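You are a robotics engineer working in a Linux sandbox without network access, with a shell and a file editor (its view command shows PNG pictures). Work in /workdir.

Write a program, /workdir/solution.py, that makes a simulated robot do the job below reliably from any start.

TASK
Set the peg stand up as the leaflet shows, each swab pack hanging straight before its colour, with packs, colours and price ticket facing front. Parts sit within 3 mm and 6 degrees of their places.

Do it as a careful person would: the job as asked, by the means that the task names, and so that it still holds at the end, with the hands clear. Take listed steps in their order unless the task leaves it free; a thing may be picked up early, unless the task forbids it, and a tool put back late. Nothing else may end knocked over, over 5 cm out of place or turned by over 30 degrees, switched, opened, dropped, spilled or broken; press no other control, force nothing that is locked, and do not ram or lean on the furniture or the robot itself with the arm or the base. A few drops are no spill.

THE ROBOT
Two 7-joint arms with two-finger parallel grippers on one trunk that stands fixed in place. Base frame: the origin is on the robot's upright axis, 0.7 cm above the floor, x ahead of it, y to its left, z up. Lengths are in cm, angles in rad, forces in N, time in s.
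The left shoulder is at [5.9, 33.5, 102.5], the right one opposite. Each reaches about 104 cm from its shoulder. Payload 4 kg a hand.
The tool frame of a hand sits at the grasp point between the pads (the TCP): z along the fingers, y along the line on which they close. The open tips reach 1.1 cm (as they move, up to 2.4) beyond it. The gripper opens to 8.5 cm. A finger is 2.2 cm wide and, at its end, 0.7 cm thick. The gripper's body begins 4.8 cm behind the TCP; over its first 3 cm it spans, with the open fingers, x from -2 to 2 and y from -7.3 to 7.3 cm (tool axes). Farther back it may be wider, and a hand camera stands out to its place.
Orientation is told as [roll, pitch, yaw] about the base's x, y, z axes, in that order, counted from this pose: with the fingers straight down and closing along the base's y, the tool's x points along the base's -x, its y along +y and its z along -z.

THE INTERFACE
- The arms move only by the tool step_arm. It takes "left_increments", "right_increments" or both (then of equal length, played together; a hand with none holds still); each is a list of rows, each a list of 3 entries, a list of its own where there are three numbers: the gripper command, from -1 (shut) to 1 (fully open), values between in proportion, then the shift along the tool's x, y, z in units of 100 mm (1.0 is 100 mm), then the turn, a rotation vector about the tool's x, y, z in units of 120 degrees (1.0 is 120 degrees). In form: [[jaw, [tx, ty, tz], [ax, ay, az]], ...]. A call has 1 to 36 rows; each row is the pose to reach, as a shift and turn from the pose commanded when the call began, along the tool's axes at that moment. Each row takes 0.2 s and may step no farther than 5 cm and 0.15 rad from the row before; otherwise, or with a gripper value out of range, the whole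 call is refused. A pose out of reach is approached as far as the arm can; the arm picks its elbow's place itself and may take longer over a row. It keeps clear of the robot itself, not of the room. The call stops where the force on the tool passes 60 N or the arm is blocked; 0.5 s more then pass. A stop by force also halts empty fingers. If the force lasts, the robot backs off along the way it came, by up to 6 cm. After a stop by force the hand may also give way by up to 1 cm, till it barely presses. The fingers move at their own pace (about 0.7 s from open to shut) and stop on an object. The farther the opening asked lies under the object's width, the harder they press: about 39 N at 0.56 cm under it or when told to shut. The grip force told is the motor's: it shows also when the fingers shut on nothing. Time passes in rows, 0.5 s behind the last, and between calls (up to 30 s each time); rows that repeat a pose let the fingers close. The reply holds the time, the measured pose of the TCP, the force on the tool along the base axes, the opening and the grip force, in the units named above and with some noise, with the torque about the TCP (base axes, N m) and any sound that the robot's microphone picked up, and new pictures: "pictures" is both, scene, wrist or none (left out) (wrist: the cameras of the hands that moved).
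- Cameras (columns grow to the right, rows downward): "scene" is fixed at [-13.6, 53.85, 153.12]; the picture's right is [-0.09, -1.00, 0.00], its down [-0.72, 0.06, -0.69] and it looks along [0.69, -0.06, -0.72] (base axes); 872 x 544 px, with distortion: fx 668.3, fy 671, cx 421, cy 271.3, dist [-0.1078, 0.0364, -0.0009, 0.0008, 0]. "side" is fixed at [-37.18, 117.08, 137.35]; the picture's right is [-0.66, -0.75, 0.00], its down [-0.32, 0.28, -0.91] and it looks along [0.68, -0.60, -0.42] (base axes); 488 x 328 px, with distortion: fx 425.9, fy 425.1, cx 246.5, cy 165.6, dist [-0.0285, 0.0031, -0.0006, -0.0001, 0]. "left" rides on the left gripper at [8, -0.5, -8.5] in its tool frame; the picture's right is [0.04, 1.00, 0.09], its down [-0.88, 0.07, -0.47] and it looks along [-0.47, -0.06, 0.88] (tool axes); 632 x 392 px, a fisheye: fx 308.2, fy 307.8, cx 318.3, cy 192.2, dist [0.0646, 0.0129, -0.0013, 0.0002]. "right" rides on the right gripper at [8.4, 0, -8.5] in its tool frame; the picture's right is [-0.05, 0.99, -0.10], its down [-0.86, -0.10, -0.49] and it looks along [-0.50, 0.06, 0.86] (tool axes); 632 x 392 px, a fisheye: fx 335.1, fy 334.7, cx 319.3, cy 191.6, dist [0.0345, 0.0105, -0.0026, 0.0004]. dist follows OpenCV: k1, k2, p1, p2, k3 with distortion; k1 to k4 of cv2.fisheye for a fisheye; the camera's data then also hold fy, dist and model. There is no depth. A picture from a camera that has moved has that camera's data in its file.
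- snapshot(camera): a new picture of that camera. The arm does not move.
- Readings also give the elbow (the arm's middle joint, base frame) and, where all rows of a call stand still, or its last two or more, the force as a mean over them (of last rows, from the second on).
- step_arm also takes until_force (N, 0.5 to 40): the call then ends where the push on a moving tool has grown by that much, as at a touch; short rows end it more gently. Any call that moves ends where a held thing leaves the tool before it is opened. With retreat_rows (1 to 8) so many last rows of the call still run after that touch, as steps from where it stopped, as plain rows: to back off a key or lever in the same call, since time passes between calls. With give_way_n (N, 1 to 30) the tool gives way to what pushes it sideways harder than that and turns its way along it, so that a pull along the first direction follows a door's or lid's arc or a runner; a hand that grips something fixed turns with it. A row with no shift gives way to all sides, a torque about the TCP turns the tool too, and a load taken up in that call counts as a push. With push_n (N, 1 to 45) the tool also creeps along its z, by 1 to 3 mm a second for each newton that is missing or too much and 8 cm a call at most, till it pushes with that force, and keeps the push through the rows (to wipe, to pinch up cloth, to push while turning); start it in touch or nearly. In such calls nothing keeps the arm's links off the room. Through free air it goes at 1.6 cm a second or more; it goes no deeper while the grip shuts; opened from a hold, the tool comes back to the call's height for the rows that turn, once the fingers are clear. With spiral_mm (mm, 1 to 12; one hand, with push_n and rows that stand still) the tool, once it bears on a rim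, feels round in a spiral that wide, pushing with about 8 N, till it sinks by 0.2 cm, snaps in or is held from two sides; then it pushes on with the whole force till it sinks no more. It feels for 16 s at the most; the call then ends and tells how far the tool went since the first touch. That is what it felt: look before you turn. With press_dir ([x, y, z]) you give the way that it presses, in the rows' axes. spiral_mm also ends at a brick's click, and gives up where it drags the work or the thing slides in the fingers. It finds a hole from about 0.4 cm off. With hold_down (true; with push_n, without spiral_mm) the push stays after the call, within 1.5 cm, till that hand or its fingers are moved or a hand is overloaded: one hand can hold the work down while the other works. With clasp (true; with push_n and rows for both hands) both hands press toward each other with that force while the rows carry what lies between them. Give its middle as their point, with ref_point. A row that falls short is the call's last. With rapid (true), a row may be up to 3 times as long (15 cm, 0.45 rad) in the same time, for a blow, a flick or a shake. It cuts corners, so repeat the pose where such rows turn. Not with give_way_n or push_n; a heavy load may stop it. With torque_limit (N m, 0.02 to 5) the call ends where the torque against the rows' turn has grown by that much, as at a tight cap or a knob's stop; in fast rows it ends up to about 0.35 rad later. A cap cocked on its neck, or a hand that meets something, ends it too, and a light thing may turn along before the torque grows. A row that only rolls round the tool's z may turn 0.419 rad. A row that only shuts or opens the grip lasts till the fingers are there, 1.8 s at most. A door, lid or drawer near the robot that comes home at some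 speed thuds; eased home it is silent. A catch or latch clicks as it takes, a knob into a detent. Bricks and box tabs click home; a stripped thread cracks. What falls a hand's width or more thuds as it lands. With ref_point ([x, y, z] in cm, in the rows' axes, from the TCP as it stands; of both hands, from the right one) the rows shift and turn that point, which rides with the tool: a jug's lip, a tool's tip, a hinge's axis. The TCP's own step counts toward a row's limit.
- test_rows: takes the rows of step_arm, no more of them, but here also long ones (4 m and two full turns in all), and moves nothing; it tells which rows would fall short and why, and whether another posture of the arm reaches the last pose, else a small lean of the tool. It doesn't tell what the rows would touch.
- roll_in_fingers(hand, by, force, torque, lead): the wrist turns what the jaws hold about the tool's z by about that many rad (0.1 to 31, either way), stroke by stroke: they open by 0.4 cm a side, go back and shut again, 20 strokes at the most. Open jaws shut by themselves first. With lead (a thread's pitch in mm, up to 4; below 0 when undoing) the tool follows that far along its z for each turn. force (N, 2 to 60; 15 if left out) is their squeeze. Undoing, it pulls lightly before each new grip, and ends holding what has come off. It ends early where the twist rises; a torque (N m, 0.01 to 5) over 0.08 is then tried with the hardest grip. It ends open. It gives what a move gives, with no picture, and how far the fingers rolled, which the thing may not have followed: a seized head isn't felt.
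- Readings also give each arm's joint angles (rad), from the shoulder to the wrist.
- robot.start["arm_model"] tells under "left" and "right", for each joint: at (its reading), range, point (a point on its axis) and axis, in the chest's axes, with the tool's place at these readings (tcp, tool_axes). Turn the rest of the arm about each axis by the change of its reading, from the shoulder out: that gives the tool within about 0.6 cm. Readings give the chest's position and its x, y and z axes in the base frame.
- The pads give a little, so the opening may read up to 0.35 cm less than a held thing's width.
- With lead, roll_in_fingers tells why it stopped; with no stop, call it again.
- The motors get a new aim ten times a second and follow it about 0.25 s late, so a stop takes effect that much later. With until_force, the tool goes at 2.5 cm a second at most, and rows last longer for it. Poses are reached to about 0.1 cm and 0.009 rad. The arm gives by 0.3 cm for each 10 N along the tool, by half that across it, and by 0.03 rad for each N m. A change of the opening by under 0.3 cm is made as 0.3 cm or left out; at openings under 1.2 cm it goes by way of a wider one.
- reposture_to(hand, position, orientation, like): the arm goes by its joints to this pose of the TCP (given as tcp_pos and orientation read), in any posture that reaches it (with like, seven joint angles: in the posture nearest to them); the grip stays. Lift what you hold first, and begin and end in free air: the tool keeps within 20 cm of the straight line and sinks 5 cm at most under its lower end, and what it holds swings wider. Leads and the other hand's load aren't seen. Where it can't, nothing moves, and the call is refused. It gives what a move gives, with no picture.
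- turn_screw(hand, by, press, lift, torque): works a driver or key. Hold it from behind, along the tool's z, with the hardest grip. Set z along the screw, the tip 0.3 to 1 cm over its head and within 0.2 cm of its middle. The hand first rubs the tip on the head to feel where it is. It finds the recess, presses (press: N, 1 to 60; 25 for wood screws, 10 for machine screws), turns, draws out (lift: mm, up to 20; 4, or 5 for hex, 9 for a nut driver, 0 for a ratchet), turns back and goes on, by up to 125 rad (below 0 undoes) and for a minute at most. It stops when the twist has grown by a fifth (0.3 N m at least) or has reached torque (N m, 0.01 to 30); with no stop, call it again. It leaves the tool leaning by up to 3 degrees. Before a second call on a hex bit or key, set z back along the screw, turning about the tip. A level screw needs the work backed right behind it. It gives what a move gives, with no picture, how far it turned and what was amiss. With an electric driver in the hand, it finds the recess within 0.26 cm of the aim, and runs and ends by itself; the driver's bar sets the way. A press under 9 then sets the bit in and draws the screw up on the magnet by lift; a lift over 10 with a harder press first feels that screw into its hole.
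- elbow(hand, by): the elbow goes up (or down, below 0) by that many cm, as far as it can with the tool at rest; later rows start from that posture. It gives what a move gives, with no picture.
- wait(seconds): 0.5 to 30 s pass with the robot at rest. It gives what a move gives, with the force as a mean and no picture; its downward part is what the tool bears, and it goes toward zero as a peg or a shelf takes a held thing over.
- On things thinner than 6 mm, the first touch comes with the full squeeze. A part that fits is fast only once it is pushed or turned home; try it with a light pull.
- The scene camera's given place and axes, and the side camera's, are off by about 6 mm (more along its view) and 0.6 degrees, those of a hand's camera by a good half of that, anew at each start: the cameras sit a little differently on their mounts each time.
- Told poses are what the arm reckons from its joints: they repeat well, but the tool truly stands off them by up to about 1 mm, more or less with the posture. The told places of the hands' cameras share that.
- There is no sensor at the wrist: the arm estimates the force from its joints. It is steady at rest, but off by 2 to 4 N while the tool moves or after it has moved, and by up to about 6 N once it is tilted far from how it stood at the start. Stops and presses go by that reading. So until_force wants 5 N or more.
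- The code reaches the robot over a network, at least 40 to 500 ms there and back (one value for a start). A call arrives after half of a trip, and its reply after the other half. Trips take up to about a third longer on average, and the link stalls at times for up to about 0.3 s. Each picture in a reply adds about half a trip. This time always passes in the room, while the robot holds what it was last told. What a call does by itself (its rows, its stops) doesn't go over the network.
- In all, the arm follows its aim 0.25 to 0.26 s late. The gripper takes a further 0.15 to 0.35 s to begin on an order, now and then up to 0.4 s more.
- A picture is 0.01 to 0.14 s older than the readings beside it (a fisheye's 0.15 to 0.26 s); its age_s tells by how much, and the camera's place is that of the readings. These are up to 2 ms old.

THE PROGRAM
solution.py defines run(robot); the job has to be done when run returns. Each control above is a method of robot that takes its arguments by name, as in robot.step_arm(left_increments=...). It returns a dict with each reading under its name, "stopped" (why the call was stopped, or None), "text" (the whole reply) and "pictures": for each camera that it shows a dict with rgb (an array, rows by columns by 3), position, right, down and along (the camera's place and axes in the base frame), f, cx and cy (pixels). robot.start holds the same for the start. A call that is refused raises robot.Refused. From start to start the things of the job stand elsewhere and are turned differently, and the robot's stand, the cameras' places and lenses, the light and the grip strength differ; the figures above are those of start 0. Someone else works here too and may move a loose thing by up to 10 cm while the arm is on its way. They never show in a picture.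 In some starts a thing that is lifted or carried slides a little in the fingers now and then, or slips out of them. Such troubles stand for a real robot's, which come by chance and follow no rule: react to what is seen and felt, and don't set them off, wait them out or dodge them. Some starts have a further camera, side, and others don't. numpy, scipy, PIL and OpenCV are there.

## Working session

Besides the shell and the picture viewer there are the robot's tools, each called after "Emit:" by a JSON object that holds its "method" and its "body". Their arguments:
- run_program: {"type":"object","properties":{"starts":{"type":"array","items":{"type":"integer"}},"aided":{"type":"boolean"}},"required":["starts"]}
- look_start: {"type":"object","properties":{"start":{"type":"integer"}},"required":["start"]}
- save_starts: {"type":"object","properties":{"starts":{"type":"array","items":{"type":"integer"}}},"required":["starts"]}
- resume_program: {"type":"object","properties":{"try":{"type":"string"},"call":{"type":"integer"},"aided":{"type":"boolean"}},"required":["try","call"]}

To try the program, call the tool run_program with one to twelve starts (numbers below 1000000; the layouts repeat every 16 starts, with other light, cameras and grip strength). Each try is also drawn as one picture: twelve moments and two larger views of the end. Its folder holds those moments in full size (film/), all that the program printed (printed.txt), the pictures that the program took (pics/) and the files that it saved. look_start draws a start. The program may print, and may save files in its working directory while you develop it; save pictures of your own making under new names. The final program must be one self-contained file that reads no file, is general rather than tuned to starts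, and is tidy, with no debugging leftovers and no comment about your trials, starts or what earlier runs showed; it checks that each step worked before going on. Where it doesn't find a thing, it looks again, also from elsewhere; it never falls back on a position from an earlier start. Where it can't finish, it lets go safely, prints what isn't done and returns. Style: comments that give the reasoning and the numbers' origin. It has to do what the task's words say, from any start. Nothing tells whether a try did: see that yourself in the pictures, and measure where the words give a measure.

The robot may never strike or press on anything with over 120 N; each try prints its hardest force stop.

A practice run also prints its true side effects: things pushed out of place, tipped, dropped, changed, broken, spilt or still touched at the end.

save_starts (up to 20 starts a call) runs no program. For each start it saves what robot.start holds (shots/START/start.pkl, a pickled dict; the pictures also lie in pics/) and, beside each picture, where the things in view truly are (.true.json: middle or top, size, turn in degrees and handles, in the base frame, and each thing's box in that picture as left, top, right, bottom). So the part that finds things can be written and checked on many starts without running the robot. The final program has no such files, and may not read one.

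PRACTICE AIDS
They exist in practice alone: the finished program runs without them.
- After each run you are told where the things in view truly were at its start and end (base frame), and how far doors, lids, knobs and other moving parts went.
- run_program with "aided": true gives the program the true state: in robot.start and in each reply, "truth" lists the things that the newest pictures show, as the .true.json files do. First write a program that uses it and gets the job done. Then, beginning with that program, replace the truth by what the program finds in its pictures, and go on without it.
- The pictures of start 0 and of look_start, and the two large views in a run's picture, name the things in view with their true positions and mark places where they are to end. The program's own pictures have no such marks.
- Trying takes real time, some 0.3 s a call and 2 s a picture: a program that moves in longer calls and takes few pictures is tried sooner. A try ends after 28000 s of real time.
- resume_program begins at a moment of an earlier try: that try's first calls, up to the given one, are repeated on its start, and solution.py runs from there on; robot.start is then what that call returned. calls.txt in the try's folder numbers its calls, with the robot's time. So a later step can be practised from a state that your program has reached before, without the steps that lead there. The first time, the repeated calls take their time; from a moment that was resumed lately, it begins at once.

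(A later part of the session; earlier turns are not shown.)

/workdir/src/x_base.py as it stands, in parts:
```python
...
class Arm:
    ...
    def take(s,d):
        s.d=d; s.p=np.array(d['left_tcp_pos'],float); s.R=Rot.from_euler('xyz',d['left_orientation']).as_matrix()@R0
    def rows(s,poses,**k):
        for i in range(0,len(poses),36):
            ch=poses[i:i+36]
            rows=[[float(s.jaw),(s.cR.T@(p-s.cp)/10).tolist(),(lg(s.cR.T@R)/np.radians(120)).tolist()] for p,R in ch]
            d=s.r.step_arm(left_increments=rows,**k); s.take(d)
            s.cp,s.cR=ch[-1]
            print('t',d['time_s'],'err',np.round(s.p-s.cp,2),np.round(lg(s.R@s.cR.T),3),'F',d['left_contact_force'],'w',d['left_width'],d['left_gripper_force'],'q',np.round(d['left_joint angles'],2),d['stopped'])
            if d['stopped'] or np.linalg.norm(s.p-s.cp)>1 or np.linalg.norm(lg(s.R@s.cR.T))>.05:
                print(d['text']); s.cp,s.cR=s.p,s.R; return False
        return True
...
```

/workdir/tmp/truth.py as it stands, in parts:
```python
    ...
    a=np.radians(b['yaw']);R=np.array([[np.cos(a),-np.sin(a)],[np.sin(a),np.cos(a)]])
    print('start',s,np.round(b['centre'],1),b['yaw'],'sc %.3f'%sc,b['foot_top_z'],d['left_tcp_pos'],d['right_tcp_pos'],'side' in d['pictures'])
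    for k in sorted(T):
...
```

View /workdir/tmp/a.jpg

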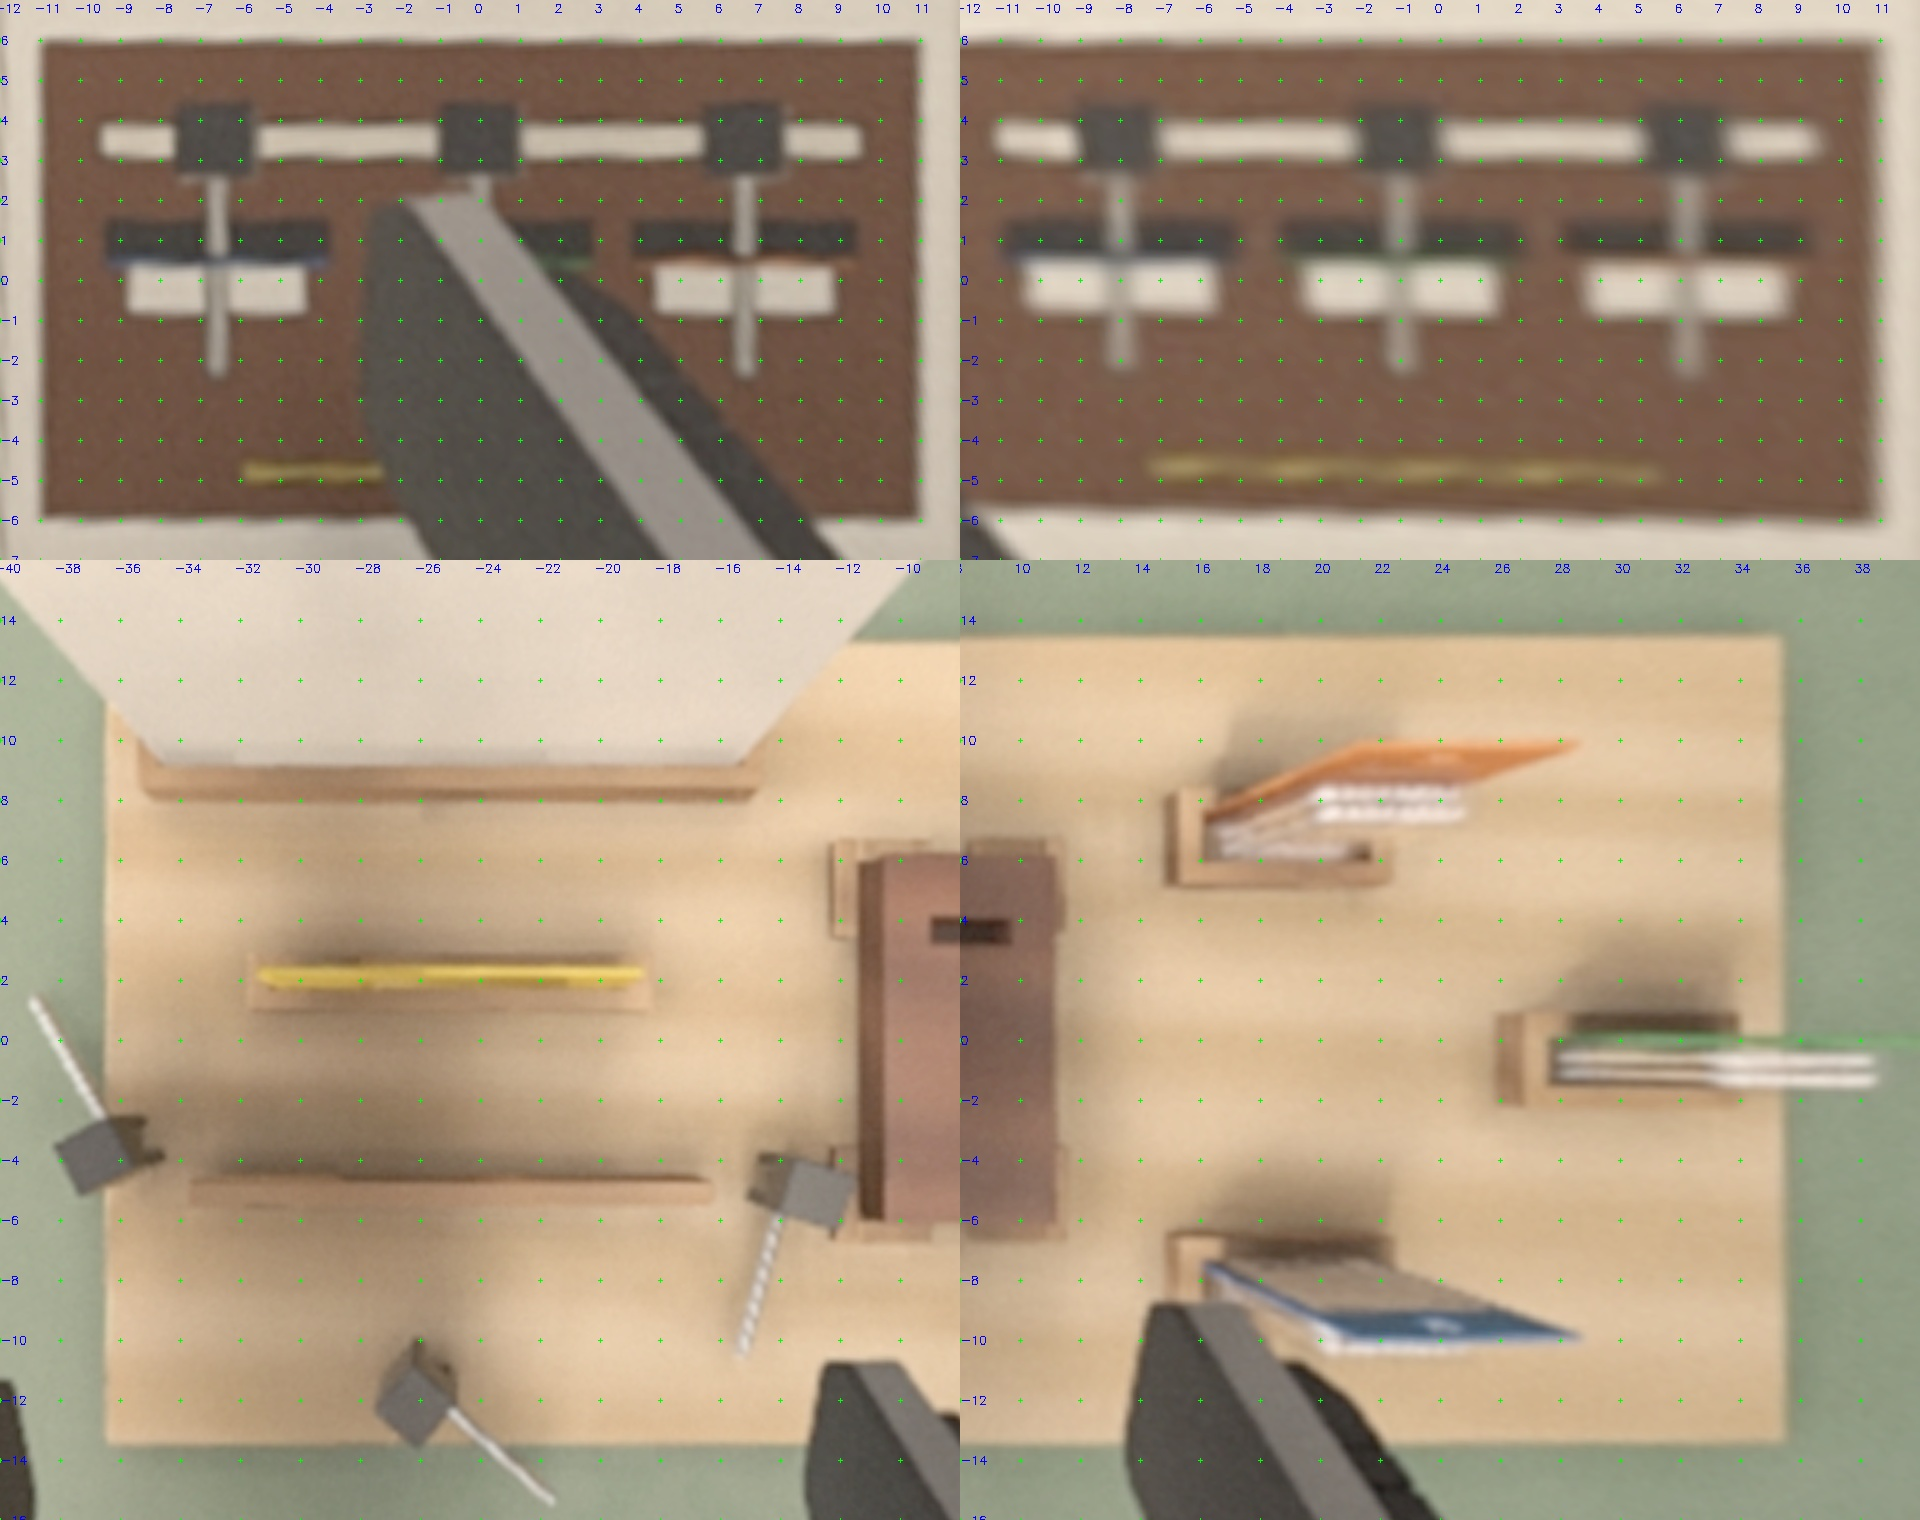

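```bash
cd /workdir; df -h . | tail -1; free -g | head -2
cat > src/a_geom.py <<'E'
import itertools

import cv2
import numpy as np
from scipy import ndimage
from scipy.spatial.transform import Rotation

# ---------------------------------------------------------------- geometry
# Poses are 4 x 4 matrices, lengths are in cm and angles in rad.

X, Y, Z = np.eye(3)
inv = np.linalg.inv
norm = np.linalg.norm


def unit(v):
    return v / (norm(v, axis=-1, keepdims=True) + 1e-12)


def pose(place=(0, 0, 0), axes=np.eye(3)):
    T = np.eye(4)
    T[:3, :3], T[:3, 3] = axes, place
    return T


def shift(x=0.0, y=0.0, z=0.0):
    return pose((x, y, z))


def turn(vector, about=(0, 0, 0)):
    """The turn by a rotation vector about a point."""
    R = cv2.Rodrigues(np.array(vector, float))[0]
    return pose(about - R @ about, R)


def nudge(v):
    """The pose of six numbers: a shift and a rotation vector."""
    return pose(v[:3]) @ turn(v[3:6])


def rotvec(T):
    return Rotation.from_matrix(T[:3, :3]).as_rotvec()


def apply(T, points):
    return np.asarray(points, float) @ T[:3, :3].T + T[:3, 3]


def heading(v):
    return np.arctan2(v[1], v[0])


def level(angle):
    """The level unit vector with this heading."""
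    return np.array([np.cos(angle), np.sin(angle), 0.0])


def wrap(angle):
    return (angle + np.pi) % (2 * np.pi) - np.pi


def frame(place, z, x):
    """The pose with this z axis and its x axis as near as can be to x."""
    z = unit(np.asarray(z, float))
    x = unit(x - z * (z @ x))
    return pose(place, np.c_[x, np.cross(z, x), z])


def between(A, B, step, angle):
    """Poses on the straight way from A (left out) to B, at most step and angle apart."""
    way, spin = B[:3, 3] - A[:3, 3], rotvec(inv(A) @ B)
    n = int(max(norm(way) / step, norm(spin) / angle)) + 1
    return [pose(way * k / n) @ A @ turn(spin * k / n) for k in range(1, n + 1)]


class Boxes:
    """A set of oriented boxes: the poses of their middles, and their half sizes."""

    def __init__(self, poses, halves):
        self.poses, self.halves = np.reshape(poses, (-1, 4, 4)), np.reshape(halves, (-1, 3))

    @staticmethod
    def spanning(*spans):
        """Each span is (x from, x to, y from, y to, z from, z to)."""
        spans = np.reshape(spans, (-1, 3, 2))
        return Boxes([pose(m) for m in spans.mean(2)], np.ptp(spans, axis=2) / 2)

    def __add__(self, other):
        return Boxes(np.r_[self.poses, other.poses], np.r_[self.halves, other.halves])

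    def at(self, T):
        return Boxes(T @ self.poses, self.halves)

    def grown(self, by):
        return Boxes(self.poses, self.halves + by)

    def corners(self):
        signs = np.array(list(itertools.product((-1, 1), repeat=3)))
        return np.concatenate([apply(T, signs * h) for T, h in zip(self.poses, self.halves)])

    def gap(self, other):
        """The least room between two sets, by separating axes; below 0 where they overlap."""
        if not len(self.poses) or not len(other.poses):
            return np.inf
        a, b = np.broadcast_arrays(self.poses[:, None, :3, :3].swapaxes(2, 3),
                                   other.poses[None, :, :3, :3].swapaxes(2, 3))
        crossed = np.cross(a[:, :, :, None], b[:, :, None]).reshape(*a.shape[:2], 9, 3)
        # The small addend gives parallel edges, which have no cross product, a valid axis.
        axes = np.concatenate([a, b, unit(crossed + 1e-6)], axis=2)
        apart = other.poses[None, :, :3, 3] - self.poses[:, None, :3, 3]
        room = (abs(axes @ apart[..., None])[..., 0]
                - (abs(axes @ a.swapaxes(2, 3)) * self.halves[:, None, None]).sum(3)
                - (abs(axes @ b.swapaxes(2, 3)) * other.halves[None, :, None]).sum(3))
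        return room.max(2).min()

    def hide(self, points, eye):
        """Which points have a box between them and the eye."""
        axes, middles = self.poses[:, :3, :3], self.poses[:, None, :3, 3]
        start, way = (points - middles) @ axes, (eye - points) @ axes + 1e-12
        ends = np.stack([(s * self.halves[:, None] - start) / way for s in (-1, 1)])
        enter, leave = ends.min(0).max(2), ends.max(0).min(2)
        return (np.maximum(enter, 0) < np.minimum(leave, 1)).any(0)


NO_BOXES = Boxes([], [])


class Failed(Exception):
    """A step did not work; the text says what was seen or felt."""


E
cat > src/d_arm.py <<'E'
# ---------------------------------------------------------------- the arm

FULL_OPENING = 8.5
ROW_STEP, ROW_ANGLE, MOST_ROWS = 3.5, 0.14, 36      # a row may go 5 cm and 0.15 rad


def tip_reach(opening):
    """How far the tips stand beyond the TCP: they swing on links, 1.1 cm open, 2.4 cm shut."""
    return np.sqrt(5.75 ** 2 - (opening / 2 - 0.55) ** 2) - 3.3


def finger_boxes(opening):
    """Both fingers in the tool frame: the tip, its thicker root and the knuckle behind it."""
    y, z = opening / 2, tip_reach(opening)
    return Boxes.spanning(*[(-x, x, side * y0, side * y1, z0, z1) for side in (-1, 1)
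                            for x, y0, y1, z0, z1 in ((1.1, y, y + 0.8, z - 1.2, z),
                                                      (1.1, y, y + 1.5, z - 3.8, z - 1.2),
                                                      (1.9, y, y + 3.2, z - 7.0, z - 3.8))])


def hand_boxes(opening):
    """The fingers, the gripper's body, the wrist with its fittings, and the camera."""
    return finger_boxes(opening) + Boxes.spanning(
        (-2, 2, -7.3, 7.3, -10, -4.8), (-3.9, 3.9, -4.5, 4.5, -15, -7.0),
        (-6.6, -3.9, -2.5, 2.5, -15, -9.5), (-4.8, 8.8, -4.8, 4.8, -20, -14),
        (-4.8, 4.8, -4.8, 4.8, -34, -20), (4.0, 11.2, -2.4, 2.4, -14, -7.2))


class Arm:
    """The left arm, which does the whole job, and its last readings."""

    def __init__(self, robot):
        self.robot, self.jaw = robot, 1.0
        self.note(robot.start)
        model = robot.start["arm_model"]["left"]
        points = np.array(model["point"] + [model["tcp"]]) + robot.start["chest position"]
        self.shoulder = np.r_[points[0, :2], points[1, 2]]
        self.upper, self.fore, self.hand = (norm(points[i + 2] - points[i]) for i in (1, 3, 5))
        self.limits = np.array(model["range"])

    def note(self, reply):
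        spin = Rotation.from_euler("xyz", reply["left_orientation"]).as_matrix()
        self.tool = pose(reply["left_tcp_pos"], spin @ np.diag([-1.0, 1, -1]))
        self.opening = reply["left_width"]
        self.force = np.array(reply["left_contact_force"])
        self.joints = np.array(reply["left_joint angles"])
        self.stopped = reply["stopped"]

    # -- what the arm can reach

    def wrist(self, T):
        """The wrist's place, from the shoulder, with the tool at T."""
        return T[:3, 3] - self.hand * T[:3, 2] - self.shoulder

    def posture(self, T, like=None):
        """The handiest joint angles for T and their strain; None and infinity if out of reach.

        The arm is taken as ball joint, hinge, ball joint (true to about 1 cm), with turns about
        z and y by turns. The third joint is free, so its values are tried one by one.
        """
        w = self.wrist(T)
        bend = (w @ w - self.upper ** 2 - self.fore ** 2) / (2 * self.upper * self.fore)
        if abs(bend) > 0.97:
            return None, np.inf
        q3 = np.linspace(-1.5, 1.5, 31)
        q4 = np.full_like(q3, np.arccos(bend))
        out, aside = self.fore * np.sin(q4) * (np.cos(q3), np.sin(q3))
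        ahead = np.sqrt(np.maximum(w[0] ** 2 + w[1] ** 2 - aside ** 2, 0))
        q2 = np.arctan2(ahead, w[2]) - np.arctan2(out, self.upper + self.fore * bend)
        q1 = np.arctan2(aside, ahead) - heading(w)
        forearm = (Rotation.from_euler("ZY", np.c_[-q1, q2])
                   * Rotation.from_euler("ZY", np.c_[q3, q4]))
        M = forearm.inv().as_matrix() @ T[:3, :3]
        q5, q7 = np.arctan2(M[:, 1, 2], M[:, 0, 2]), np.arctan2(M[:, 2, 1], -M[:, 2, 0])
        q6 = np.arccos(M[:, 2, 2].clip(-1, 1))
        q = np.r_[np.c_[q1, q2, q3, q4, q5, q6, q7],
                  np.c_[q1, q2, q3, q4, wrap(q5 + np.pi), -q6, wrap(q7 + np.pi)]]
        strain = np.where(np.tile(ahead, 2) > 3, self.strain(q), np.inf)
        best = np.argmin(strain if like is None else strain + 2 * ((q - like) ** 2).sum(1))
        return (q[best], strain[best]) if np.isfinite(strain[best]) else (None, np.inf)

    def strain(self, q):
        """Low with the elbow up, the forearm unrolled and every joint far from its ends."""
        spare = np.minimum(q - self.limits[:, 0], self.limits[:, 1] - q)
        near_end = (np.maximum(0.5 - spare, 0) ** 2).sum(-1)
        strain = q[..., 2] ** 2 + 0.5 * q[..., 4] ** 2 + 0.03 * q[..., 6] ** 2 + 12 * near_end
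        return np.where(spare.min(-1) > 0.03, strain, np.inf)

    def within_reach(self, T):
        """T, shifted level as far as needed for an elbow that is neither straight nor folded."""
        w = self.wrist(T)
        least, most = (np.sqrt(max(d ** 2 - w[2] ** 2, 15 ** 2))
                       for d in (26.5, self.upper + self.fore - 1.5))
        out = norm(w[:2])
        return pose(level(heading(w)) * (np.clip(out, least, most) - out)) @ T

    # -- moving

    def play(self, poses, **options):
        """Run through the poses, one a row; False if something stopped the arm.

        Rows count from the measured pose, so a standing error of the servos is taken out.
        """
        for first in range(0, len(poses), MOST_ROWS):
            steps = [inv(self.tool) @ T for T in poses[first:first + MOST_ROWS]]
            rows = [[self.jaw, (S[:3, 3] / 10).tolist(), (rotvec(S) / np.radians(120)).tolist()]
                    for S in steps]
            self.note(self.robot.step_arm(left_increments=rows, **options))
            if self.stopped:
                return False
        return True

    def line(self, *goals, step=ROW_STEP, angle=ROW_ANGLE, **options):
        """Go straight from goal to goal."""
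        legs = zip((self.tool,) + goals, goals)
        return self.play([T for A, B in legs for T in between(A, B, step, angle)], **options)

    def is_at(self, T, distance=0.6, angle=0.04):
        return norm(T[:3, 3] - self.tool[:3, 3]) < distance and norm(rotvec(inv(T) @ self.tool)) < angle

    def grip(self, opening):
        self.jaw = float(np.clip(2 * opening / FULL_OPENING - 1, -1, 1))
        self.play([self.tool] * 2)

    def swing(self, A, B):
        """Poses from A to B round the shoulder, turning the way that the last joint allows."""
        def split(T):
            across = np.cross(-Z, T[:3, 2])
            lean = unit(across) * np.arctan2(norm(across), -T[2, 2])
            outward = heading(self.wrist(T))        # where the last joint is in mid range
            twist = outward + wrap(heading((turn(-lean) @ T)[:3, 0]) - outward)
            place = T[:3, 3] - self.shoulder
            return np.r_[lean, twist, heading(place), norm(place[:2]), place[2]]

        a, b = split(A), split(B)
        d = b - a
        length = norm([d[4] * max(a[5], b[5]), d[5], d[6]])
        n = int(max(length / 3, (norm(d[:3]) + abs(d[3])) / ROW_ANGLE)) + 1
        return [pose(self.shoulder + v[5] * level(v[4]) + v[6] * Z) @ turn(v[:3])
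                @ frame((0, 0, 0), -Z, level(v[3])) for v in np.linspace(a, b, n + 1)[1:]]

    def reposture(self, T, joints):
        """Go to T by the joints, ending near these angles; False if that is refused."""
        spin = Rotation.from_matrix(T[:3, :3] @ np.diag([-1.0, 1, -1])).as_euler("xyz")
        try:
            self.note(self.robot.reposture_to(hand="left", position=T[:3, 3].tolist(),
                                              orientation=spin.tolist(), like=joints.tolist()))
        except self.robot.Refused:
            return False
        return self.is_at(T)

    def cross_over(self, goal, height):
        """Rise to this height and go over the goal, in a posture fit for going down to it."""
        def raised(T):
            return shift(z=max(height - T[2, 3], 0)) @ T

        start, over = raised(self.tool), self.within_reach(raised(goal))
        wanted = self.posture(over, like=self.posture(goal)[0])[0]
        if wanted is None:
            return False
        way = between(self.tool, start, 3, ROW_ANGLE) + self.swing(start, over)
        if not self.line(*[self.within_reach(T) for T in way], step=4.5, angle=0.145):
            return False
        # Left to itself the arm drifts toward its joints' ends; set it right while in free air.
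        if not self.is_at(over) or abs(self.joints - wanted).max() > 0.7:
            self.reposture(over, wanted)
        return self.is_at(over)


E
cat > src/c_vision.py <<'E'
# ---------------------------------------------------------------- pictures


def sample(image, pixels, outside=0.0, mode=cv2.INTER_LINEAR):
    """The image's values at these pixels (..., 2)."""
    flat = pixels.reshape(len(pixels), -1, 2).astype(np.float32)
    values = cv2.remap(image, flat, None, mode, borderValue=(outside,) * 4)
    return values.reshape(pixels.shape[:-1] + image.shape[2:])


class View:
    """A picture with its lens and the camera's pose; a hand's picture also has the tool's."""

    def __init__(self, picture, mount=np.eye(4), tool=None, opening=None):
        self.rgb = cv2.GaussianBlur(np.asarray(picture["rgb"], np.float32), (0, 0), 0.7)
        left, _, right = np.linalg.svd(np.c_[picture["right"], picture["down"], picture["along"]])
        self.told = pose(picture["position"], left @ right)
        self.camera = self.told @ mount
        self.focal = np.array([picture["f"], picture.get("fy", picture["f"])])
        self.centre = np.array([picture["cx"], picture["cy"]])
        self.dist = np.array(picture.get("dist", np.zeros(5)))
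        self.fisheye = picture.get("model") == "fisheye"
        self.tool, self.opening = tool, opening
        self.fingers = NO_BOXES if tool is None else finger_boxes(opening).at(tool)

    def lens(self, points):
        """The pixels of points that are given in the camera's frame."""
        x, y, z = np.moveaxis(points, -1, 0)
        k = self.dist
        if self.fisheye:
            r = np.hypot(x, y) + 1e-9
            t = np.minimum(np.arctan2(r, z), 1.5)
            gain = t * (1 + t * t * (k[0] + t * t * (k[1] + t * t * (k[2] + t * t * k[3])))) / r
            flat = x * gain, y * gain
        else:
            x, y = x / np.maximum(z, 1), y / np.maximum(z, 1)
            r2 = np.minimum(x * x + y * y, 1.5)     # the polynomial holds only over the picture
            gain = 1 + r2 * (k[0] + r2 * (k[1] + r2 * k[4])) + 2 * (k[2] * y + k[3] * x)
            flat = x * gain + k[3] * r2, y * gain + k[2] * r2
        return np.stack(flat, -1) * self.focal + self.centre

    def pixels(self, points):
        return self.lens(apply(inv(self.camera), points))

    def shows(self, pixels, border=3):
        size = np.array(self.rgb.shape[1::-1])
        return ((pixels > border) & (pixels < size - 1 - border)).all(-1)


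def plane(T, xs, ys):
    """The points of a grid in T's x-y plane, as rows (y) by columns (x)."""
    x, y = np.meshgrid(xs, ys)
    return apply(T, np.stack([x, y, 0 * x], -1))


def tints(rgb):
    """Logarithms of red over green and of green over blue: shade and exposure drop out."""
    logs = np.log(rgb + 6)
    return logs[..., :2] - logs[..., 1:]


def rough_boards(views, shoulder, heights):
    """Likely poses of the board, best first: a dark red foot amid pale wood on a green bench.

    Each picture is laid flat at each height and correlated with that pattern of tints, which a
    colour cast doesn't change. The pictures agree only at the true height.
    """
    cell = 1.5
    grid = np.arange(-110, 110, cell)
    x, y = abs(np.array(np.meshgrid(np.arange(-28, 29) * cell, np.arange(-12, 13) * cell)))
    wood, foot = (x < 35.5) & (y < 13.5), (x < 10.6) & (y < 5.8)
    pattern = np.float32([(-0.25, 0.15), (0.18, 0.40), (0.50, 0.20)])[wood * 1 + foot]
    pattern -= pattern.mean((0, 1))
    found = []
    for z in heights:
        flat = pose((*shoulder[:2], z))
        layers = []
        for view in views:
            pixels = view.pixels(plane(flat, grid, grid))
            tint = tints(cv2.blur(view.rgb, (5, 5)))
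            layers.append(sample((tint - np.median(tint, (0, 1))).clip(-0.7, 0.7), pixels))
        merged = np.mean(layers, 0)
        for yaw in np.radians(np.arange(0, 180, 3)):
            turned = sample(merged, (plane(turn(yaw * Z), grid, grid)[..., :2] - grid[0]) / cell)
            score = cv2.matchTemplate(turned, pattern, cv2.TM_CCORR)
            _, best, _, (col, row) = cv2.minMaxLoc(score)
            T = flat @ turn(yaw * Z) @ shift(grid[col + 28], grid[row + 12])
            # The pattern is the same both ways round; the stand's front is toward the robot.
            found.append((best, T if apply(inv(T), shoulder)[1] < 0 else T @ turn(np.pi * Z)))
    return [T for _, T in sorted(found, key=lambda f: -f[0])]


E
cat > tmp/tr.py <<'E'
import json,glob,numpy as np,sys
sys.path.insert(0,'/workdir/tmp')
def things(s):
    T={}
    for k in range(s%16,48,16):
        for f in glob.glob(f'/workdir/shots/{k}/pics/*.true.json'):
            for t in json.load(open(f))['things']: T[(t['name'],tuple(np.round(np.array(t['centre'])/1.5)) if t['name']=='peg hook' else 0)]=t
    return list(T.values())
def board(s):
    T=things(s); f=[t for t in T if t['name']=='stand foot'][0]; b=[t for t in T if t['name']=='peg stand board'][0]
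    return np.r_[f['centre'][:2],f['foot_top_z'][0]],f['yaw'],b['size'][0]/74
np.set_printoptions(precision=3,suppress=True,linewidth=170)
E
cat src/a_geom.py src/c_vision.py src/d_arm.py > tmp/lib.py; cat > tmp/t1.py <<'E'
from lib import *; import tr,pickle,time
for s in range(36):
    d=pickle.load(open(f'../shots/{s}/start.pkl','rb')); t=time.time()
    p,yaw,sc=tr.board(s); out=[]
    for cams in (('scene','left','right','side'),('scene','left','right')):
        T=rough_boards([View(d['pictures'][c]) for c in cams],np.array([6,33,102.5]),np.arange(64,84,2.))[0]
        out+=[np.round(T[:3,3]-p,1),round(np.degrees(heading(T[:3,0]))-yaw)]
    print(s,*out,round(sc,3),round(time.time()-t,1))
class R: start=d
a=Arm(R); print(a.upper,a.fore,a.hand,a.joints,a.posture(a.tool,a.joints),a.posture(a.tool))
E
cd tmp; python3 t1.py
```

```text
/dev/vda        252G  1.6G   80G   2% /
               total        used        free      shared  buff/cache   available
Mem:               3           0           3           0           0           3
0 [ 0.2  0.6 -0.2] 1 [ 0.2  0.6 -0.2] 1 0.993 3.1
1 [-1.6  0.2  1.1] 0 [ 0.5  0.1 -0.9] 0 0.973 3.1
2 [ 1.   0.4 -0.1] -1 [ 1.   0.4 -0.1] -1 0.968 3.1
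3 [0.7 0.3 0.1] 0 [ 1.7 -0.8 -1.9] 0 0.934 3.1
4 [1.  0.7 0.5] 1 [ 1.  -0.6  0.5] -2 1.0 3.2
5 [1.5 0.2 0.6] 3 [ 2.5 -0.4 -1.4] 0 0.932 3.1
6 [0.5 0.2 1.1] 0 [ 1.5 -0.9 -0.9] 0 0.954 3.1
7 [ 1.4 -0.7 -0.3] -1 [ 0.4  0.4 -0.3] -1 0.959 3.1
8 [ 1.4 -0.3 -1.9] -1 [ 1.4 -0.3 -1.9] -1 0.931 3.0
9 [-0.1 -0.3  0.3] 1 [-0.1 -0.3  0.3] 1 0.953 3.3
10 [-0.3  0.5  0.3] 0 [ 1.   0.7 -1.7] 3 0.945 3.1
11 [-0.   0.4  0.2] 1 [-0.   0.4  0.2] 1 0.985 3.2
12 [ 1.3 -0.8 -1. ] -1 [ 0.3  0.4 -1. ] -1 0.949 3.1
13 [ 2.5 -0.5 -1.2] -1 [ 1.4  0.6 -1.2] -1 0.936 3.1
14 [ 1.4  0.3 -0.7] 3 [ 2.2  0.3 -0.7] 0 0.958 3.0
15 [-0.2  0.1  0.8] 0 [ 1.  -0.8 -1.2] 0 0.951 3.0
16 [ 1.2 -0.5 -0.2] 1 [ 1.2 -0.5 -0.2] 1 0.993 3.1
17 [-1.6  0.2  1.1] 0 [-1.6  0.2  1.1] 0 0.973 3.1
18 [-0.1 -0.6 -0.1] -1 [ 1.   0.4 -2.1] -1 0.968 3.1
19 [0.7 0.3 0.1] 0 [0.7 0.3 0.1] 0 0.934 3.1
20 [-0.1 -0.3  0.5] 1 [ 0.9 -1.4  0.5] 1 1.0 3.1
21 [ 1.5  0.7 -1.4] 0 [ 1.5  0.7 -1.4] 0 0.932 3.1
22 [0.5 0.2 1.1] 0 [ 1.5 -0.9 -0.9] 0 0.954 3.1
23 [ 1.7  0.6 -0.3] 2 [ 1.7  0.6 -0.3] 2 0.959 3.2
24 [ 1.4 -0.3 -1.9] -1 [ 1.4 -0.3 -1.9] -1 0.931 3.1
25 [-0.1 -0.3  0.3] 1 [-0.1 -0.3  0.3] 1 0.953 3.0
26 [ 0.9 -0.4  0.3] 0 [ 0.9 -0.4 -1.7] 0 0.945 3.1
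27 [-0.   0.4  0.2] 1 [-0.   0.4  0.2] 1 0.985 3.1
28 [ 1.3 -0.8 -1. ] -1 [ 1.3 -0.8 -1. ] -1 0.949 3.0
29 [-0.7  0.6  0.8] -1 [-0.7  0.6  0.8] -1 0.936 3.0
30 [ 0.1  0.2 -0.7] 0 [ 0.1  0.2 -0.7] 0 0.958 3.0
31 [-0.2  0.1  0.8] 0 [ 1.  -0.8 -1.2] 0 0.951 3.1
32 [0.2 0.6 1.8] 1 [ 2.2 -1.6 -0.2] 1 0.993 3.1
33 [ 1.5 -1.  -0.9] 0 [ 1.5 -1.  -0.9] 0 0.973 3.0
34 [ 1.   0.4 -0.1] -1 [ 3.1 -1.7 -2.1] -1 0.968 3.1
35 [ 2.8  0.1 -1.9] 0 [0.7 0.3 0.1] 0 0.934 3.0
42.07246130190151 31.441803383393893 30.950014539576554 [-0.328  0.496  0.503  1.189 -0.232  1.511 -2.349] (array([-0.666,  0.477, -0.1  ,  1.177,  0.046,  1.49 ,  0.575]), np.float64(0.02098250662041051)) (array([-0.609,  0.475,  0.   ,  1.177,  0.   ,  1.489,  0.611]), np.float64(0.011181581796431266))
```

```bash
cd /workdir; sed -i 's/np.arctan2(M\[:, 2, 1\], -M\[:, 2, 0\])/np.arctan2(-M[:, 2, 1], M[:, 2, 0])/' src/d_arm.py
cat > src/x2.py <<'E'
import pickle
np.set_printoptions(precision=3,suppress=True,linewidth=200)
def hand_pose(place,side,lean):
    s=level(np.radians(side)); a=np.radians(lean)
    return frame(place,-Z*np.cos(a)+s*np.sin(a),s)
def run(robot):
    a=Arm(robot); log=[]; truth={}
    B=rough_boards([View(p) for p in robot.start['pictures'].values()],a.shoulder,np.arange(66,82,2.))[0]
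    def snap(tag):
        d=robot.snapshot(camera='left')
        for t in d['truth']: truth[(t['name'],tuple(np.round(np.array(t['centre']))))]=t
        log.append(dict(tag=tag,pic=d['pictures']['left'],tool=a.tool,p=a.tool[:3,3],R=a.tool[:3,:3],w=a.opening,B=B,truth=d['truth'],q=a.joints))
    def view(tag,T):
        ok=a.cross_over(T,B[2,3]+25)
        T=a.within_reach(T)
        if ok: a.line(T,T,T)
        print(tag,ok,a.tool[:3,3]-T[:3,3],rotvec(a.tool@inv(T)),a.joints,a.force)
        snap(tag)
    try:
        for i,(p,s,l) in enumerate([((0,-2,28),90,15),((24,-2,27),90,15),((8,0,25),0,0),((-8,0,25),180,0),((-36,-8,26),180,10),((-28,-6,28),90,15),((-28,12,27),90,-5),
              ((0,6,20),90,-20),((-2,0,9),90,10),((4,0,8),0,-15),((0,0,10),0,25),((0,0,10),180,25),((-4,0,8),180,-15)]):
            view('s%d'%i,B@hand_pose(p,s,l))
        for t in list(truth.values()):
            c=np.array(t['centre']); top=t['foot_top_z'][1]; out=np.degrees(heading(c-a.shoulder))
            if t['name']=='peg hook':
                for s in (-60,60):
                    view('hook',hand_pose(np.r_[c[:2],top+12]+0*level(np.radians(out+s)),out+s,0) if abs(apply(inv(B),c)[1]-9)>21 or apply(inv(B),c)[0]>-2 else hand_pose(np.r_[c[:2],top+19],out+s,5))
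            if t['name']=='blue swab pack':
                view('pack',pose(np.r_[c[:2],top+4])@pose((0,0,0),B[:3,:3])@hand_pose((0,-3,0),90,15))
        a.grip(0.); snap('shut'); a.grip(2.); snap('w2'); a.grip(4.4); snap('w4')
    finally: pickle.dump(log,open('log.pkl','wb'))
E
cat src/a_geom.py src/c_vision.py src/d_arm.py src/x2.py > solution.py
```

```text
(no output)
```

Emit:
{"method": "run_program", "body": {"starts": [0,1,2,3,5,6,7,8,10,11,13,14], "aided": true}}

```text
start 0: the program crashed; ended at 133 s after 62 calls; force stops 0; side effects: none; picture: runs/005_start0/film.png
truly, at the start (base frame, cm): back panel middle [43.6, 68.6, 81.6], turned 131.0 degrees; peg hook middle [32.4, 43.4, 74.1], turned -29.0 degrees; blue swab pack middle [59.1, 24.1, 77.7], turned -49.0 degrees; peg hook middle [30.5, 68.1, 74.1], turned 130.0 degrees; green swab pack middle [72.3, 20.5, 77.7], turned -49.0 degrees; peg hook middle [51.3, 26.4, 74.1], turned 63.0 degrees; orange swab pack middle [70.3, 34.0, 77.7], turned -49.0 degrees; price ticket middle [38.0, 63.7, 74.1], turned 131.0 degrees; stand foot middle [52.8, 43.7, 73.5], turned -49.0 degrees; peg stand board middle [52.8, 43.7, 73.0], turned -49.0 degrees
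truly, at the end (base frame, cm): back panel middle [43.6, 68.6, 81.6], turned 131.0 degrees; peg hook middle [32.4, 43.4, 74.1], turned -29.0 degrees; blue swab pack middle [59.1, 24.1, 77.7], turned -49.0 degrees; peg hook middle [30.5, 68.1, 74.1], turned 130.0 degrees; green swab pack middle [72.3, 20.5, 77.7], turned -49.0 degrees; peg hook middle [51.3, 26.4, 74.1], turned 63.0 degrees; orange swab pack middle [70.3, 34.0, 77.7], turned -49.0 degrees; price ticket middle [38.0, 63.7, 74.1], turned 131.0 degrees; stand foot middle [52.8, 43.7, 73.5], turned -49.0 degrees; peg stand board middle [52.8, 43.7, 73.0], turned -49.0 degrees
4]
s3 True [-0.031 -0.031  0.06 ] [ 0.001 -0.002 -0.003] [-0.164  0.407  0.335  1.613 -0.145  1.145 -1.766] [-1.  -0.8 -1. ]
s4 True [-0.06  -0.036  0.02 ] [-0.     0.002  0.004] [-0.508  0.197  0.532  1.904  0.082  1.018 -1.319] [ 0.1  1.  -0.4]
s5 True [-0.079  0.021  0.01 ] [ 0.002  0.002 -0.006] [-0.586  0.017  0.335  2.039 -0.072  0.829  0.236] [-0.3  0.7 -1. ]
s6 True [0.004 0.017 0.02 ] [ 0.002 -0.005 -0.   ] [-0.663  0.682  0.333  1.08  -0.194  1.491  0.225] [-0.1 -0.6 -0.4]
s7 True [-0.053  0.089  0.01 ] [ 0.     0.003 -0.004] [-0.267  0.902  0.248  0.922 -0.288  1.677 -0.255] [ 0.5 -0.2  0.4]
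s8 True [ 0.045  0.098 -0.05 ] [ 0.002 -0.003  0.003] [-0.024  0.621  0.284  1.911 -0.176  0.475 -0.339] [-1.4 -1.1 -0.4]
s9 True [-0.02  -0.083  0.05 ] [0.003 0.    0.003] [-0.023  0.84   0.04   1.449  0.204  1.031  0.764] [-0.8 -0.8 -0.3]
s10 True [ 0.006 -0.116 -0.01 ] [-0.004 -0.001 -0.001] [-0.682  0.677 -0.258  1.873 -0.518  0.559  1.761] [-1.1  0.3  1.4]
s11 True [ 0.026  0.014 -0.04 ] [0.003 0.002 0.002] [ 0.347  0.944  0.712  1.431 -0.202  1.164 -2.011] [-1.7 -0.5  0.8]
s12 True [-0.007 -0.028 -0.07 ] [-0.001 -0.004  0.   ] [-0.576  0.67  -0.134  1.869 -0.33   0.56  -1.553] [0.5 1.1 0.7]
hook True [ 0.   -0.05 -0.01] [-0.002 -0.002  0.006] [-0.815  0.257 -0.515  2.25   0.195  0.674  0.829] [-0.3  1.2  0.6]
hook True [-0.02 -0.07  0.04] [ 0.002 -0.    -0.003] [-0.738  0.244 -0.426  2.251  0.162  0.674 -1.222] [-0.6  0.1  1. ]
pack True [-0.121 -0.023  0.03 ] [-0.006 -0.003 -0.001] [ 0.019  0.656 -0.51   1.663  0.71   0.899 -1.609] [0.3 0.  0.8]
hook True [ 0.05 -0.03 -0.01] [0.002 0.005 0.006] [-1.004  0.354  0.016  1.758 -0.093  0.993  1.147] [0.8 0.4 0.4]
hook True [ 0.05 -0.02 -0.06] [-0.005 -0.002 -0.005] [-0.555  0.374  0.483  1.772 -0.12   0.995 -0.934] [0.5 0.  1.4]
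hook True [ 0.02  0.04 -0.01] [0.002 0.001 0.002] [-0.113  0.572 -0.384  1.709  0.262  0.911  0.813] [-0.3  0.3  0.6]
hook True [-0.06  0.06 -0.03] [ 0.003 -0.001  0.   ] [ 0.19   0.531  0.068  1.726 -0.038  0.887 -1.009] [0.  0.3 0.2]
Traceback (most recent call last):
  File "solution.py", line 416, in run
    c=np.array(t['centre']); top=t['foot_top_z'][1]; out=np.degrees(heading(c-a.shoulder))
                                 ~^^^^^^^^^^^^^^
KeyError: 'foot_top_z'

start 1: the program ran to its end; ended at 124 s after 66 calls; force stops 0; side effects: none; picture: runs/005_start1/film.png
truly, at the start (base frame, cm): back panel middle [39.8, 78.0, 82.1], turned 133.0 degrees; peg hook middle [37.6, 53.8, 74.7], turned -165.0 degrees; blue swab pack middle [58.3, 34.7, 78.3], turned -48.0 degrees; peg hook middle [24.1, 74.8, 74.7], turned 154.0 degrees; green swab pack middle [71.2, 31.2, 78.3], turned -48.0 degrees; peg hook middle [31.6, 57.4, 74.7], turned -35.0 degrees; orange swab pack middle [69.2, 44.4, 78.3], turned -48.0 degrees; price ticket middle [37.2, 73.2, 74.8], turned 132.0 degrees
truly, at the end (base frame, cm): back panel middle [39.8, 78.0, 82.1], turned 133.0 degrees; peg hook middle [37.6, 53.8, 74.7], turned -165.0 degrees; blue swab pack middle [58.3, 34.7, 78.3], turned -48.0 degrees; peg hook middle [24.1, 74.8, 74.7], turned 154.0 degrees; green swab pack middle [71.2, 31.2, 78.3], turned -48.0 degrees; peg hook middle [31.6, 57.4, 74.7], turned -35.0 degrees; orange swab pack middle [69.2, 44.4, 78.3], turned -48.0 degrees; price ticket middle [37.2, 73.2, 74.8], turned 132.0 degrees; stand foot middle [52.0, 53.8, 74.1], turned -48.0 degrees; peg stand board middle [52.0, 53.8, 73.7], turned -48.0 degrees
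s0 True [-0.019 -0.037  0.04 ] [ 0.006 -0.002  0.001] [-0.295  0.241  0.094  1.702  0.087  0.951 -0.391] [-1.1 -1.8  0.1]
s1 True [-0.018  0.009  0.04 ] [-0.005  0.002  0.002] [ 0.098  0.56   0.068  1.237  0.154  1.161 -0.826] [ 0.6 -0.7  0. ]
s2 True [0.071 0.06  0.04 ] [ 0.001 -0.001  0.003] [-0.504  0.571 -0.361  1.295  0.199  1.307  0.979] [-1.6  1.5  0.8]
s3 True [0.007 0.07  0.08 ] [ 0.004  0.003 -0.01 ] [-0.353  0.449  0.389  1.485 -0.169  1.243 -1.532] [-0.3  1.3 -0.7]
s4 True [ 0.108 -0.005  0.04 ] [ 0.003  0.005 -0.001] [-0.735  0.344  0.546  1.651 -0.021  1.107 -1.045] [-2.  -0.8 -0.2]
s5 True [ 0.059 -0.078  0.06 ] [-0.006 -0.003 -0.003] [-0.956  0.162  0.216  1.805 -0.183  0.953  0.527] [-0.5  0.2 -1.8]
s6 True [-0.068 -0.003  0.   ] [ 0.002 -0.002 -0.   ] [-0.897  0.853  0.202  0.665 -0.127  1.712  0.29 ] [-0.5  0.5 -0.4]
s7 True [0.025 0.04  0.03 ] [-0.006 -0.004  0.001] [-0.469  0.941  0.157  0.766 -0.188  1.789 -0.157] [-0.4  1.4  1.5]
s8 True [-0.027 -0.101  0.02 ] [-0.004  0.001 -0.006] [-0.321  0.585  0.194  1.868 -0.129  0.536 -0.147] [-1.3 -0.6 -0.3]
s9 True [0.008 0.057 0.02 ] [ 0.004 -0.001  0.002] [-0.251  0.787 -0.038  1.489  0.305  1.018  0.878] [0. 0. 1.]
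s10 True [-0.006 -0.055 -0.02 ] [-0.004 -0.001  0.002] [-0.915  0.698 -0.302  1.738 -0.372  0.74   1.794] [-0.7  0.6  1.6]
s11 True [0.064 0.015 0.02 ] [ 0.    -0.004  0.004] [ 0.143  0.86   0.639  1.482 -0.075  1.084 -1.918] [ 0.  -0.2 -0.3]
s12 True [-0.019  0.042 -0.12 ] [ 0.     0.003 -0.003] [-0.429  0.698  0.408  1.752 -0.702  0.874 -1.054] [0.1 0.3 1.2]
hook True [-0.03  0.08 -0.03] [-0.     0.004  0.005] [-0.604  0.243  0.054  1.895 -0.106  0.97   1.176] [-0.3  0.6  1.4]
hook True [-0.02 -0.06  0.03] [ 0.004 -0.005 -0.003] [-0.243  0.237  0.342  1.913 -0.003  0.955 -1.051] [-0.5  0.2  0.7]
pack True [-0.011 -0.023 -0.01 ] [-0.002 -0.002  0.003] [ 0.199  0.527  0.106  1.784  0.225  0.668 -1.012] [ 0.9  0.1 -1. ]
hook True [ 0.09 -0.03  0.04] [ 0.004 -0.001 -0.003] [-1.166  0.4    0.072  1.66  -0.122  1.045  1.178] [-1.9  1.   0.2]
hook True [-0.05  0.02  0.  ] [0.004 0.001 0.002] [-0.721  0.431  0.564  1.676 -0.175  1.051 -0.892] [ 0.1 -0.9  1.4]
hook True [0.02 0.05 0.  ] [-0.    -0.002  0.004] [-0.792  0.188  0.051  1.969 -0.11   0.949  1.187] [-0.6  0.7  1. ]
hook True [-0.04 -0.04 -0.01] [-0.006  0.003 -0.005] [-0.538  0.187  0.192  1.97   0.047  0.951 -1.107] [0.4 0.2 0.2]

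start 2: the program crashed; ended at 121 s after 60 calls; force stops 0; side effects: none; picture: runs/005_start2/film.png
truly, at the start (base frame, cm): back panel middle [38.3, 74.0, 81.3], turned 136.0 degrees; peg hook middle [28.3, 52.4, 73.9], turned 47.0 degrees; blue swab pack middle [56.7, 32.0, 77.5], turned -44.0 degrees; peg hook middle [26.8, 62.3, 74.7], turned -44.0 degrees; green swab pack middle [69.8, 29.4, 77.5], turned -44.0 degrees; peg hook middle [31.4, 46.3, 72.2], turned -15.0 degrees; orange swab pack middle [66.9, 42.4, 77.5], turned -44.0 degrees; price ticket middle [33.2, 68.8, 74.0], turned 136.0 degrees; stand foot middle [49.2, 50.6, 73.3], turned -44.0 degrees; peg stand board middle [49.2, 50.6, 72.9], turned -44.0 degrees
truly, at the end (base frame, cm): back panel middle [38.3, 74.0, 81.3], turned 136.0 degrees; peg hook middle [28.3, 52.4, 73.9], turned 47.0 degrees; blue swab pack middle [56.7, 32.0, 77.5], turned -44.0 degrees; peg hook middle [26.8, 62.3, 74.7], turned -44.0 degrees; green swab pack middle [69.8, 29.4, 77.5], turned -44.0 degrees; peg hook middle [31.4, 46.3, 72.2], turned -15.0 degrees; orange swab pack middle [66.9, 42.4, 77.5], turned -44.0 degrees; price ticket middle [33.2, 68.8, 74.0], turned 136.0 degrees; stand foot middle [49.2, 50.6, 73.3], turned -44.0 degrees; peg stand board middle [49.2, 50.6, 72.9], turned -44.0 degrees; tip viewer board middle [59.0, 58.4, 53.5], turned -44.0 degrees
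2 -0.03 ] [-0.002 -0.005 -0.002] [-0.377  0.408  0.264  1.604 -0.119  1.141 -1.688] [-0.3 -0.7 -0.2]
s4 True [ 0.069 -0.01   0.   ] [0.005 0.005 0.006] [-0.738  0.255  0.461  1.829  0.066  1.016 -1.213] [ 1.1 -0.8 -0.8]
s5 True [-0.003 -0.018 -0.01 ] [-0.004 -0.001 -0.001] [-0.906  0.084  0.209  1.969 -0.136  0.85   0.405] [ 0.2 -0.6  0.8]
s6 True [-0.05   0.055  0.06 ] [-0.002 -0.005  0.003] [-0.876  0.737  0.175  0.958 -0.101  1.541  0.232] [ 0.5 -0.7  0.6]
s7 True [-0.017 -0.004 -0.08 ] [ 0.001  0.001 -0.002] [-0.442  0.895  0.124  0.927 -0.18   1.663 -0.234] [ 0.2 -1.4  0.1]
s8 True [ 0.04  -0.025 -0.01 ] [-0.002 -0.     0.007] [-0.26   0.606  0.178  1.925 -0.082  0.461 -0.321] [ 0.3 -0.7  1.4]
s9 True [ 0.007 -0.023 -0.09 ] [ 0.002 -0.001  0.003] [-0.216  0.817 -0.061  1.508  0.311  0.993  0.759] [-1.3 -0.8  0.4]
s10 True [-0.074  0.049 -0.08 ] [-0.004  0.001 -0.002] [-0.909  0.707 -0.36   1.841 -0.37   0.593  1.731] [ 0.1 -2.2 -0.2]
s11 True [-0.114  0.059 -0.06 ] [-0.     0.002 -0.005] [ 0.178  0.887  0.613  1.503 -0.089  1.075 -2.007] [ 0.5 -0.8 -0.7]
s12 True [-0.056  0.06  -0.06 ] [-0.    -0.     0.001] [-0.41   0.686  0.346  1.861 -0.745  0.742 -1.091] [-0.4 -1.4  0.2]
hook True [-0.02 -0.01 -0.04] [-0.003  0.003 -0.002] [-0.588  0.241  0.159  2.232 -0.061  0.677  1.124] [ 1.8 -0.8  0.5]
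hook True [ 0.04 -0.01  0.03] [ 0.002 -0.002  0.004] [-0.489  0.237  0.274  2.239 -0.101  0.674 -0.934] [ 0.7 -0.9  0.6]
pack True [-0.049  0.091  0.03 ] [ 0.002 -0.002 -0.002] [ 0.188  0.531 -0.016  1.815  0.365  0.682 -1.257] [-0.2 -0.9  0.3]
hook True [ 0.04 -0.06 -0.05] [ 0.005 -0.004 -0.003] [-1.07   0.201 -0.056  1.958 -0.084  0.939  1.161] [ 0.5 -1.9  0.5]
hook True [ 0.01 -0.05  0.02] [-0.001  0.002 -0.004] [-0.679  0.201  0.25   1.96   0.037  0.948 -1.096] [ 0.5 -1.2  0. ]
hook True [ 0.01  0.03 -0.03] [0.001 0.002 0.002] [-0.639  0.3   -0.188  2.286  0.108  0.562  0.93 ] [ 0.5 -0.7  0. ]
hook True [-0.03 -0.11 -0.07] [-0.003  0.002  0.002] [-0.581  0.297 -0.117  2.292  0.061  0.56  -1.112] [ 0.5 -1.4  0.1]
Traceback (most recent call last):
  File "solution.py", line 416, in run
    c=np.array(t['centre']); top=t['foot_top_z'][1]; out=np.degrees(heading(c-a.shoulder))
                                 ~^^^^^^^^^^^^^^
KeyError: 'foot_top_z'

start 3: the program crashed; ended at 146 s after 62 calls; force stops 0; side effects: none; picture: runs/005_start3/film.png
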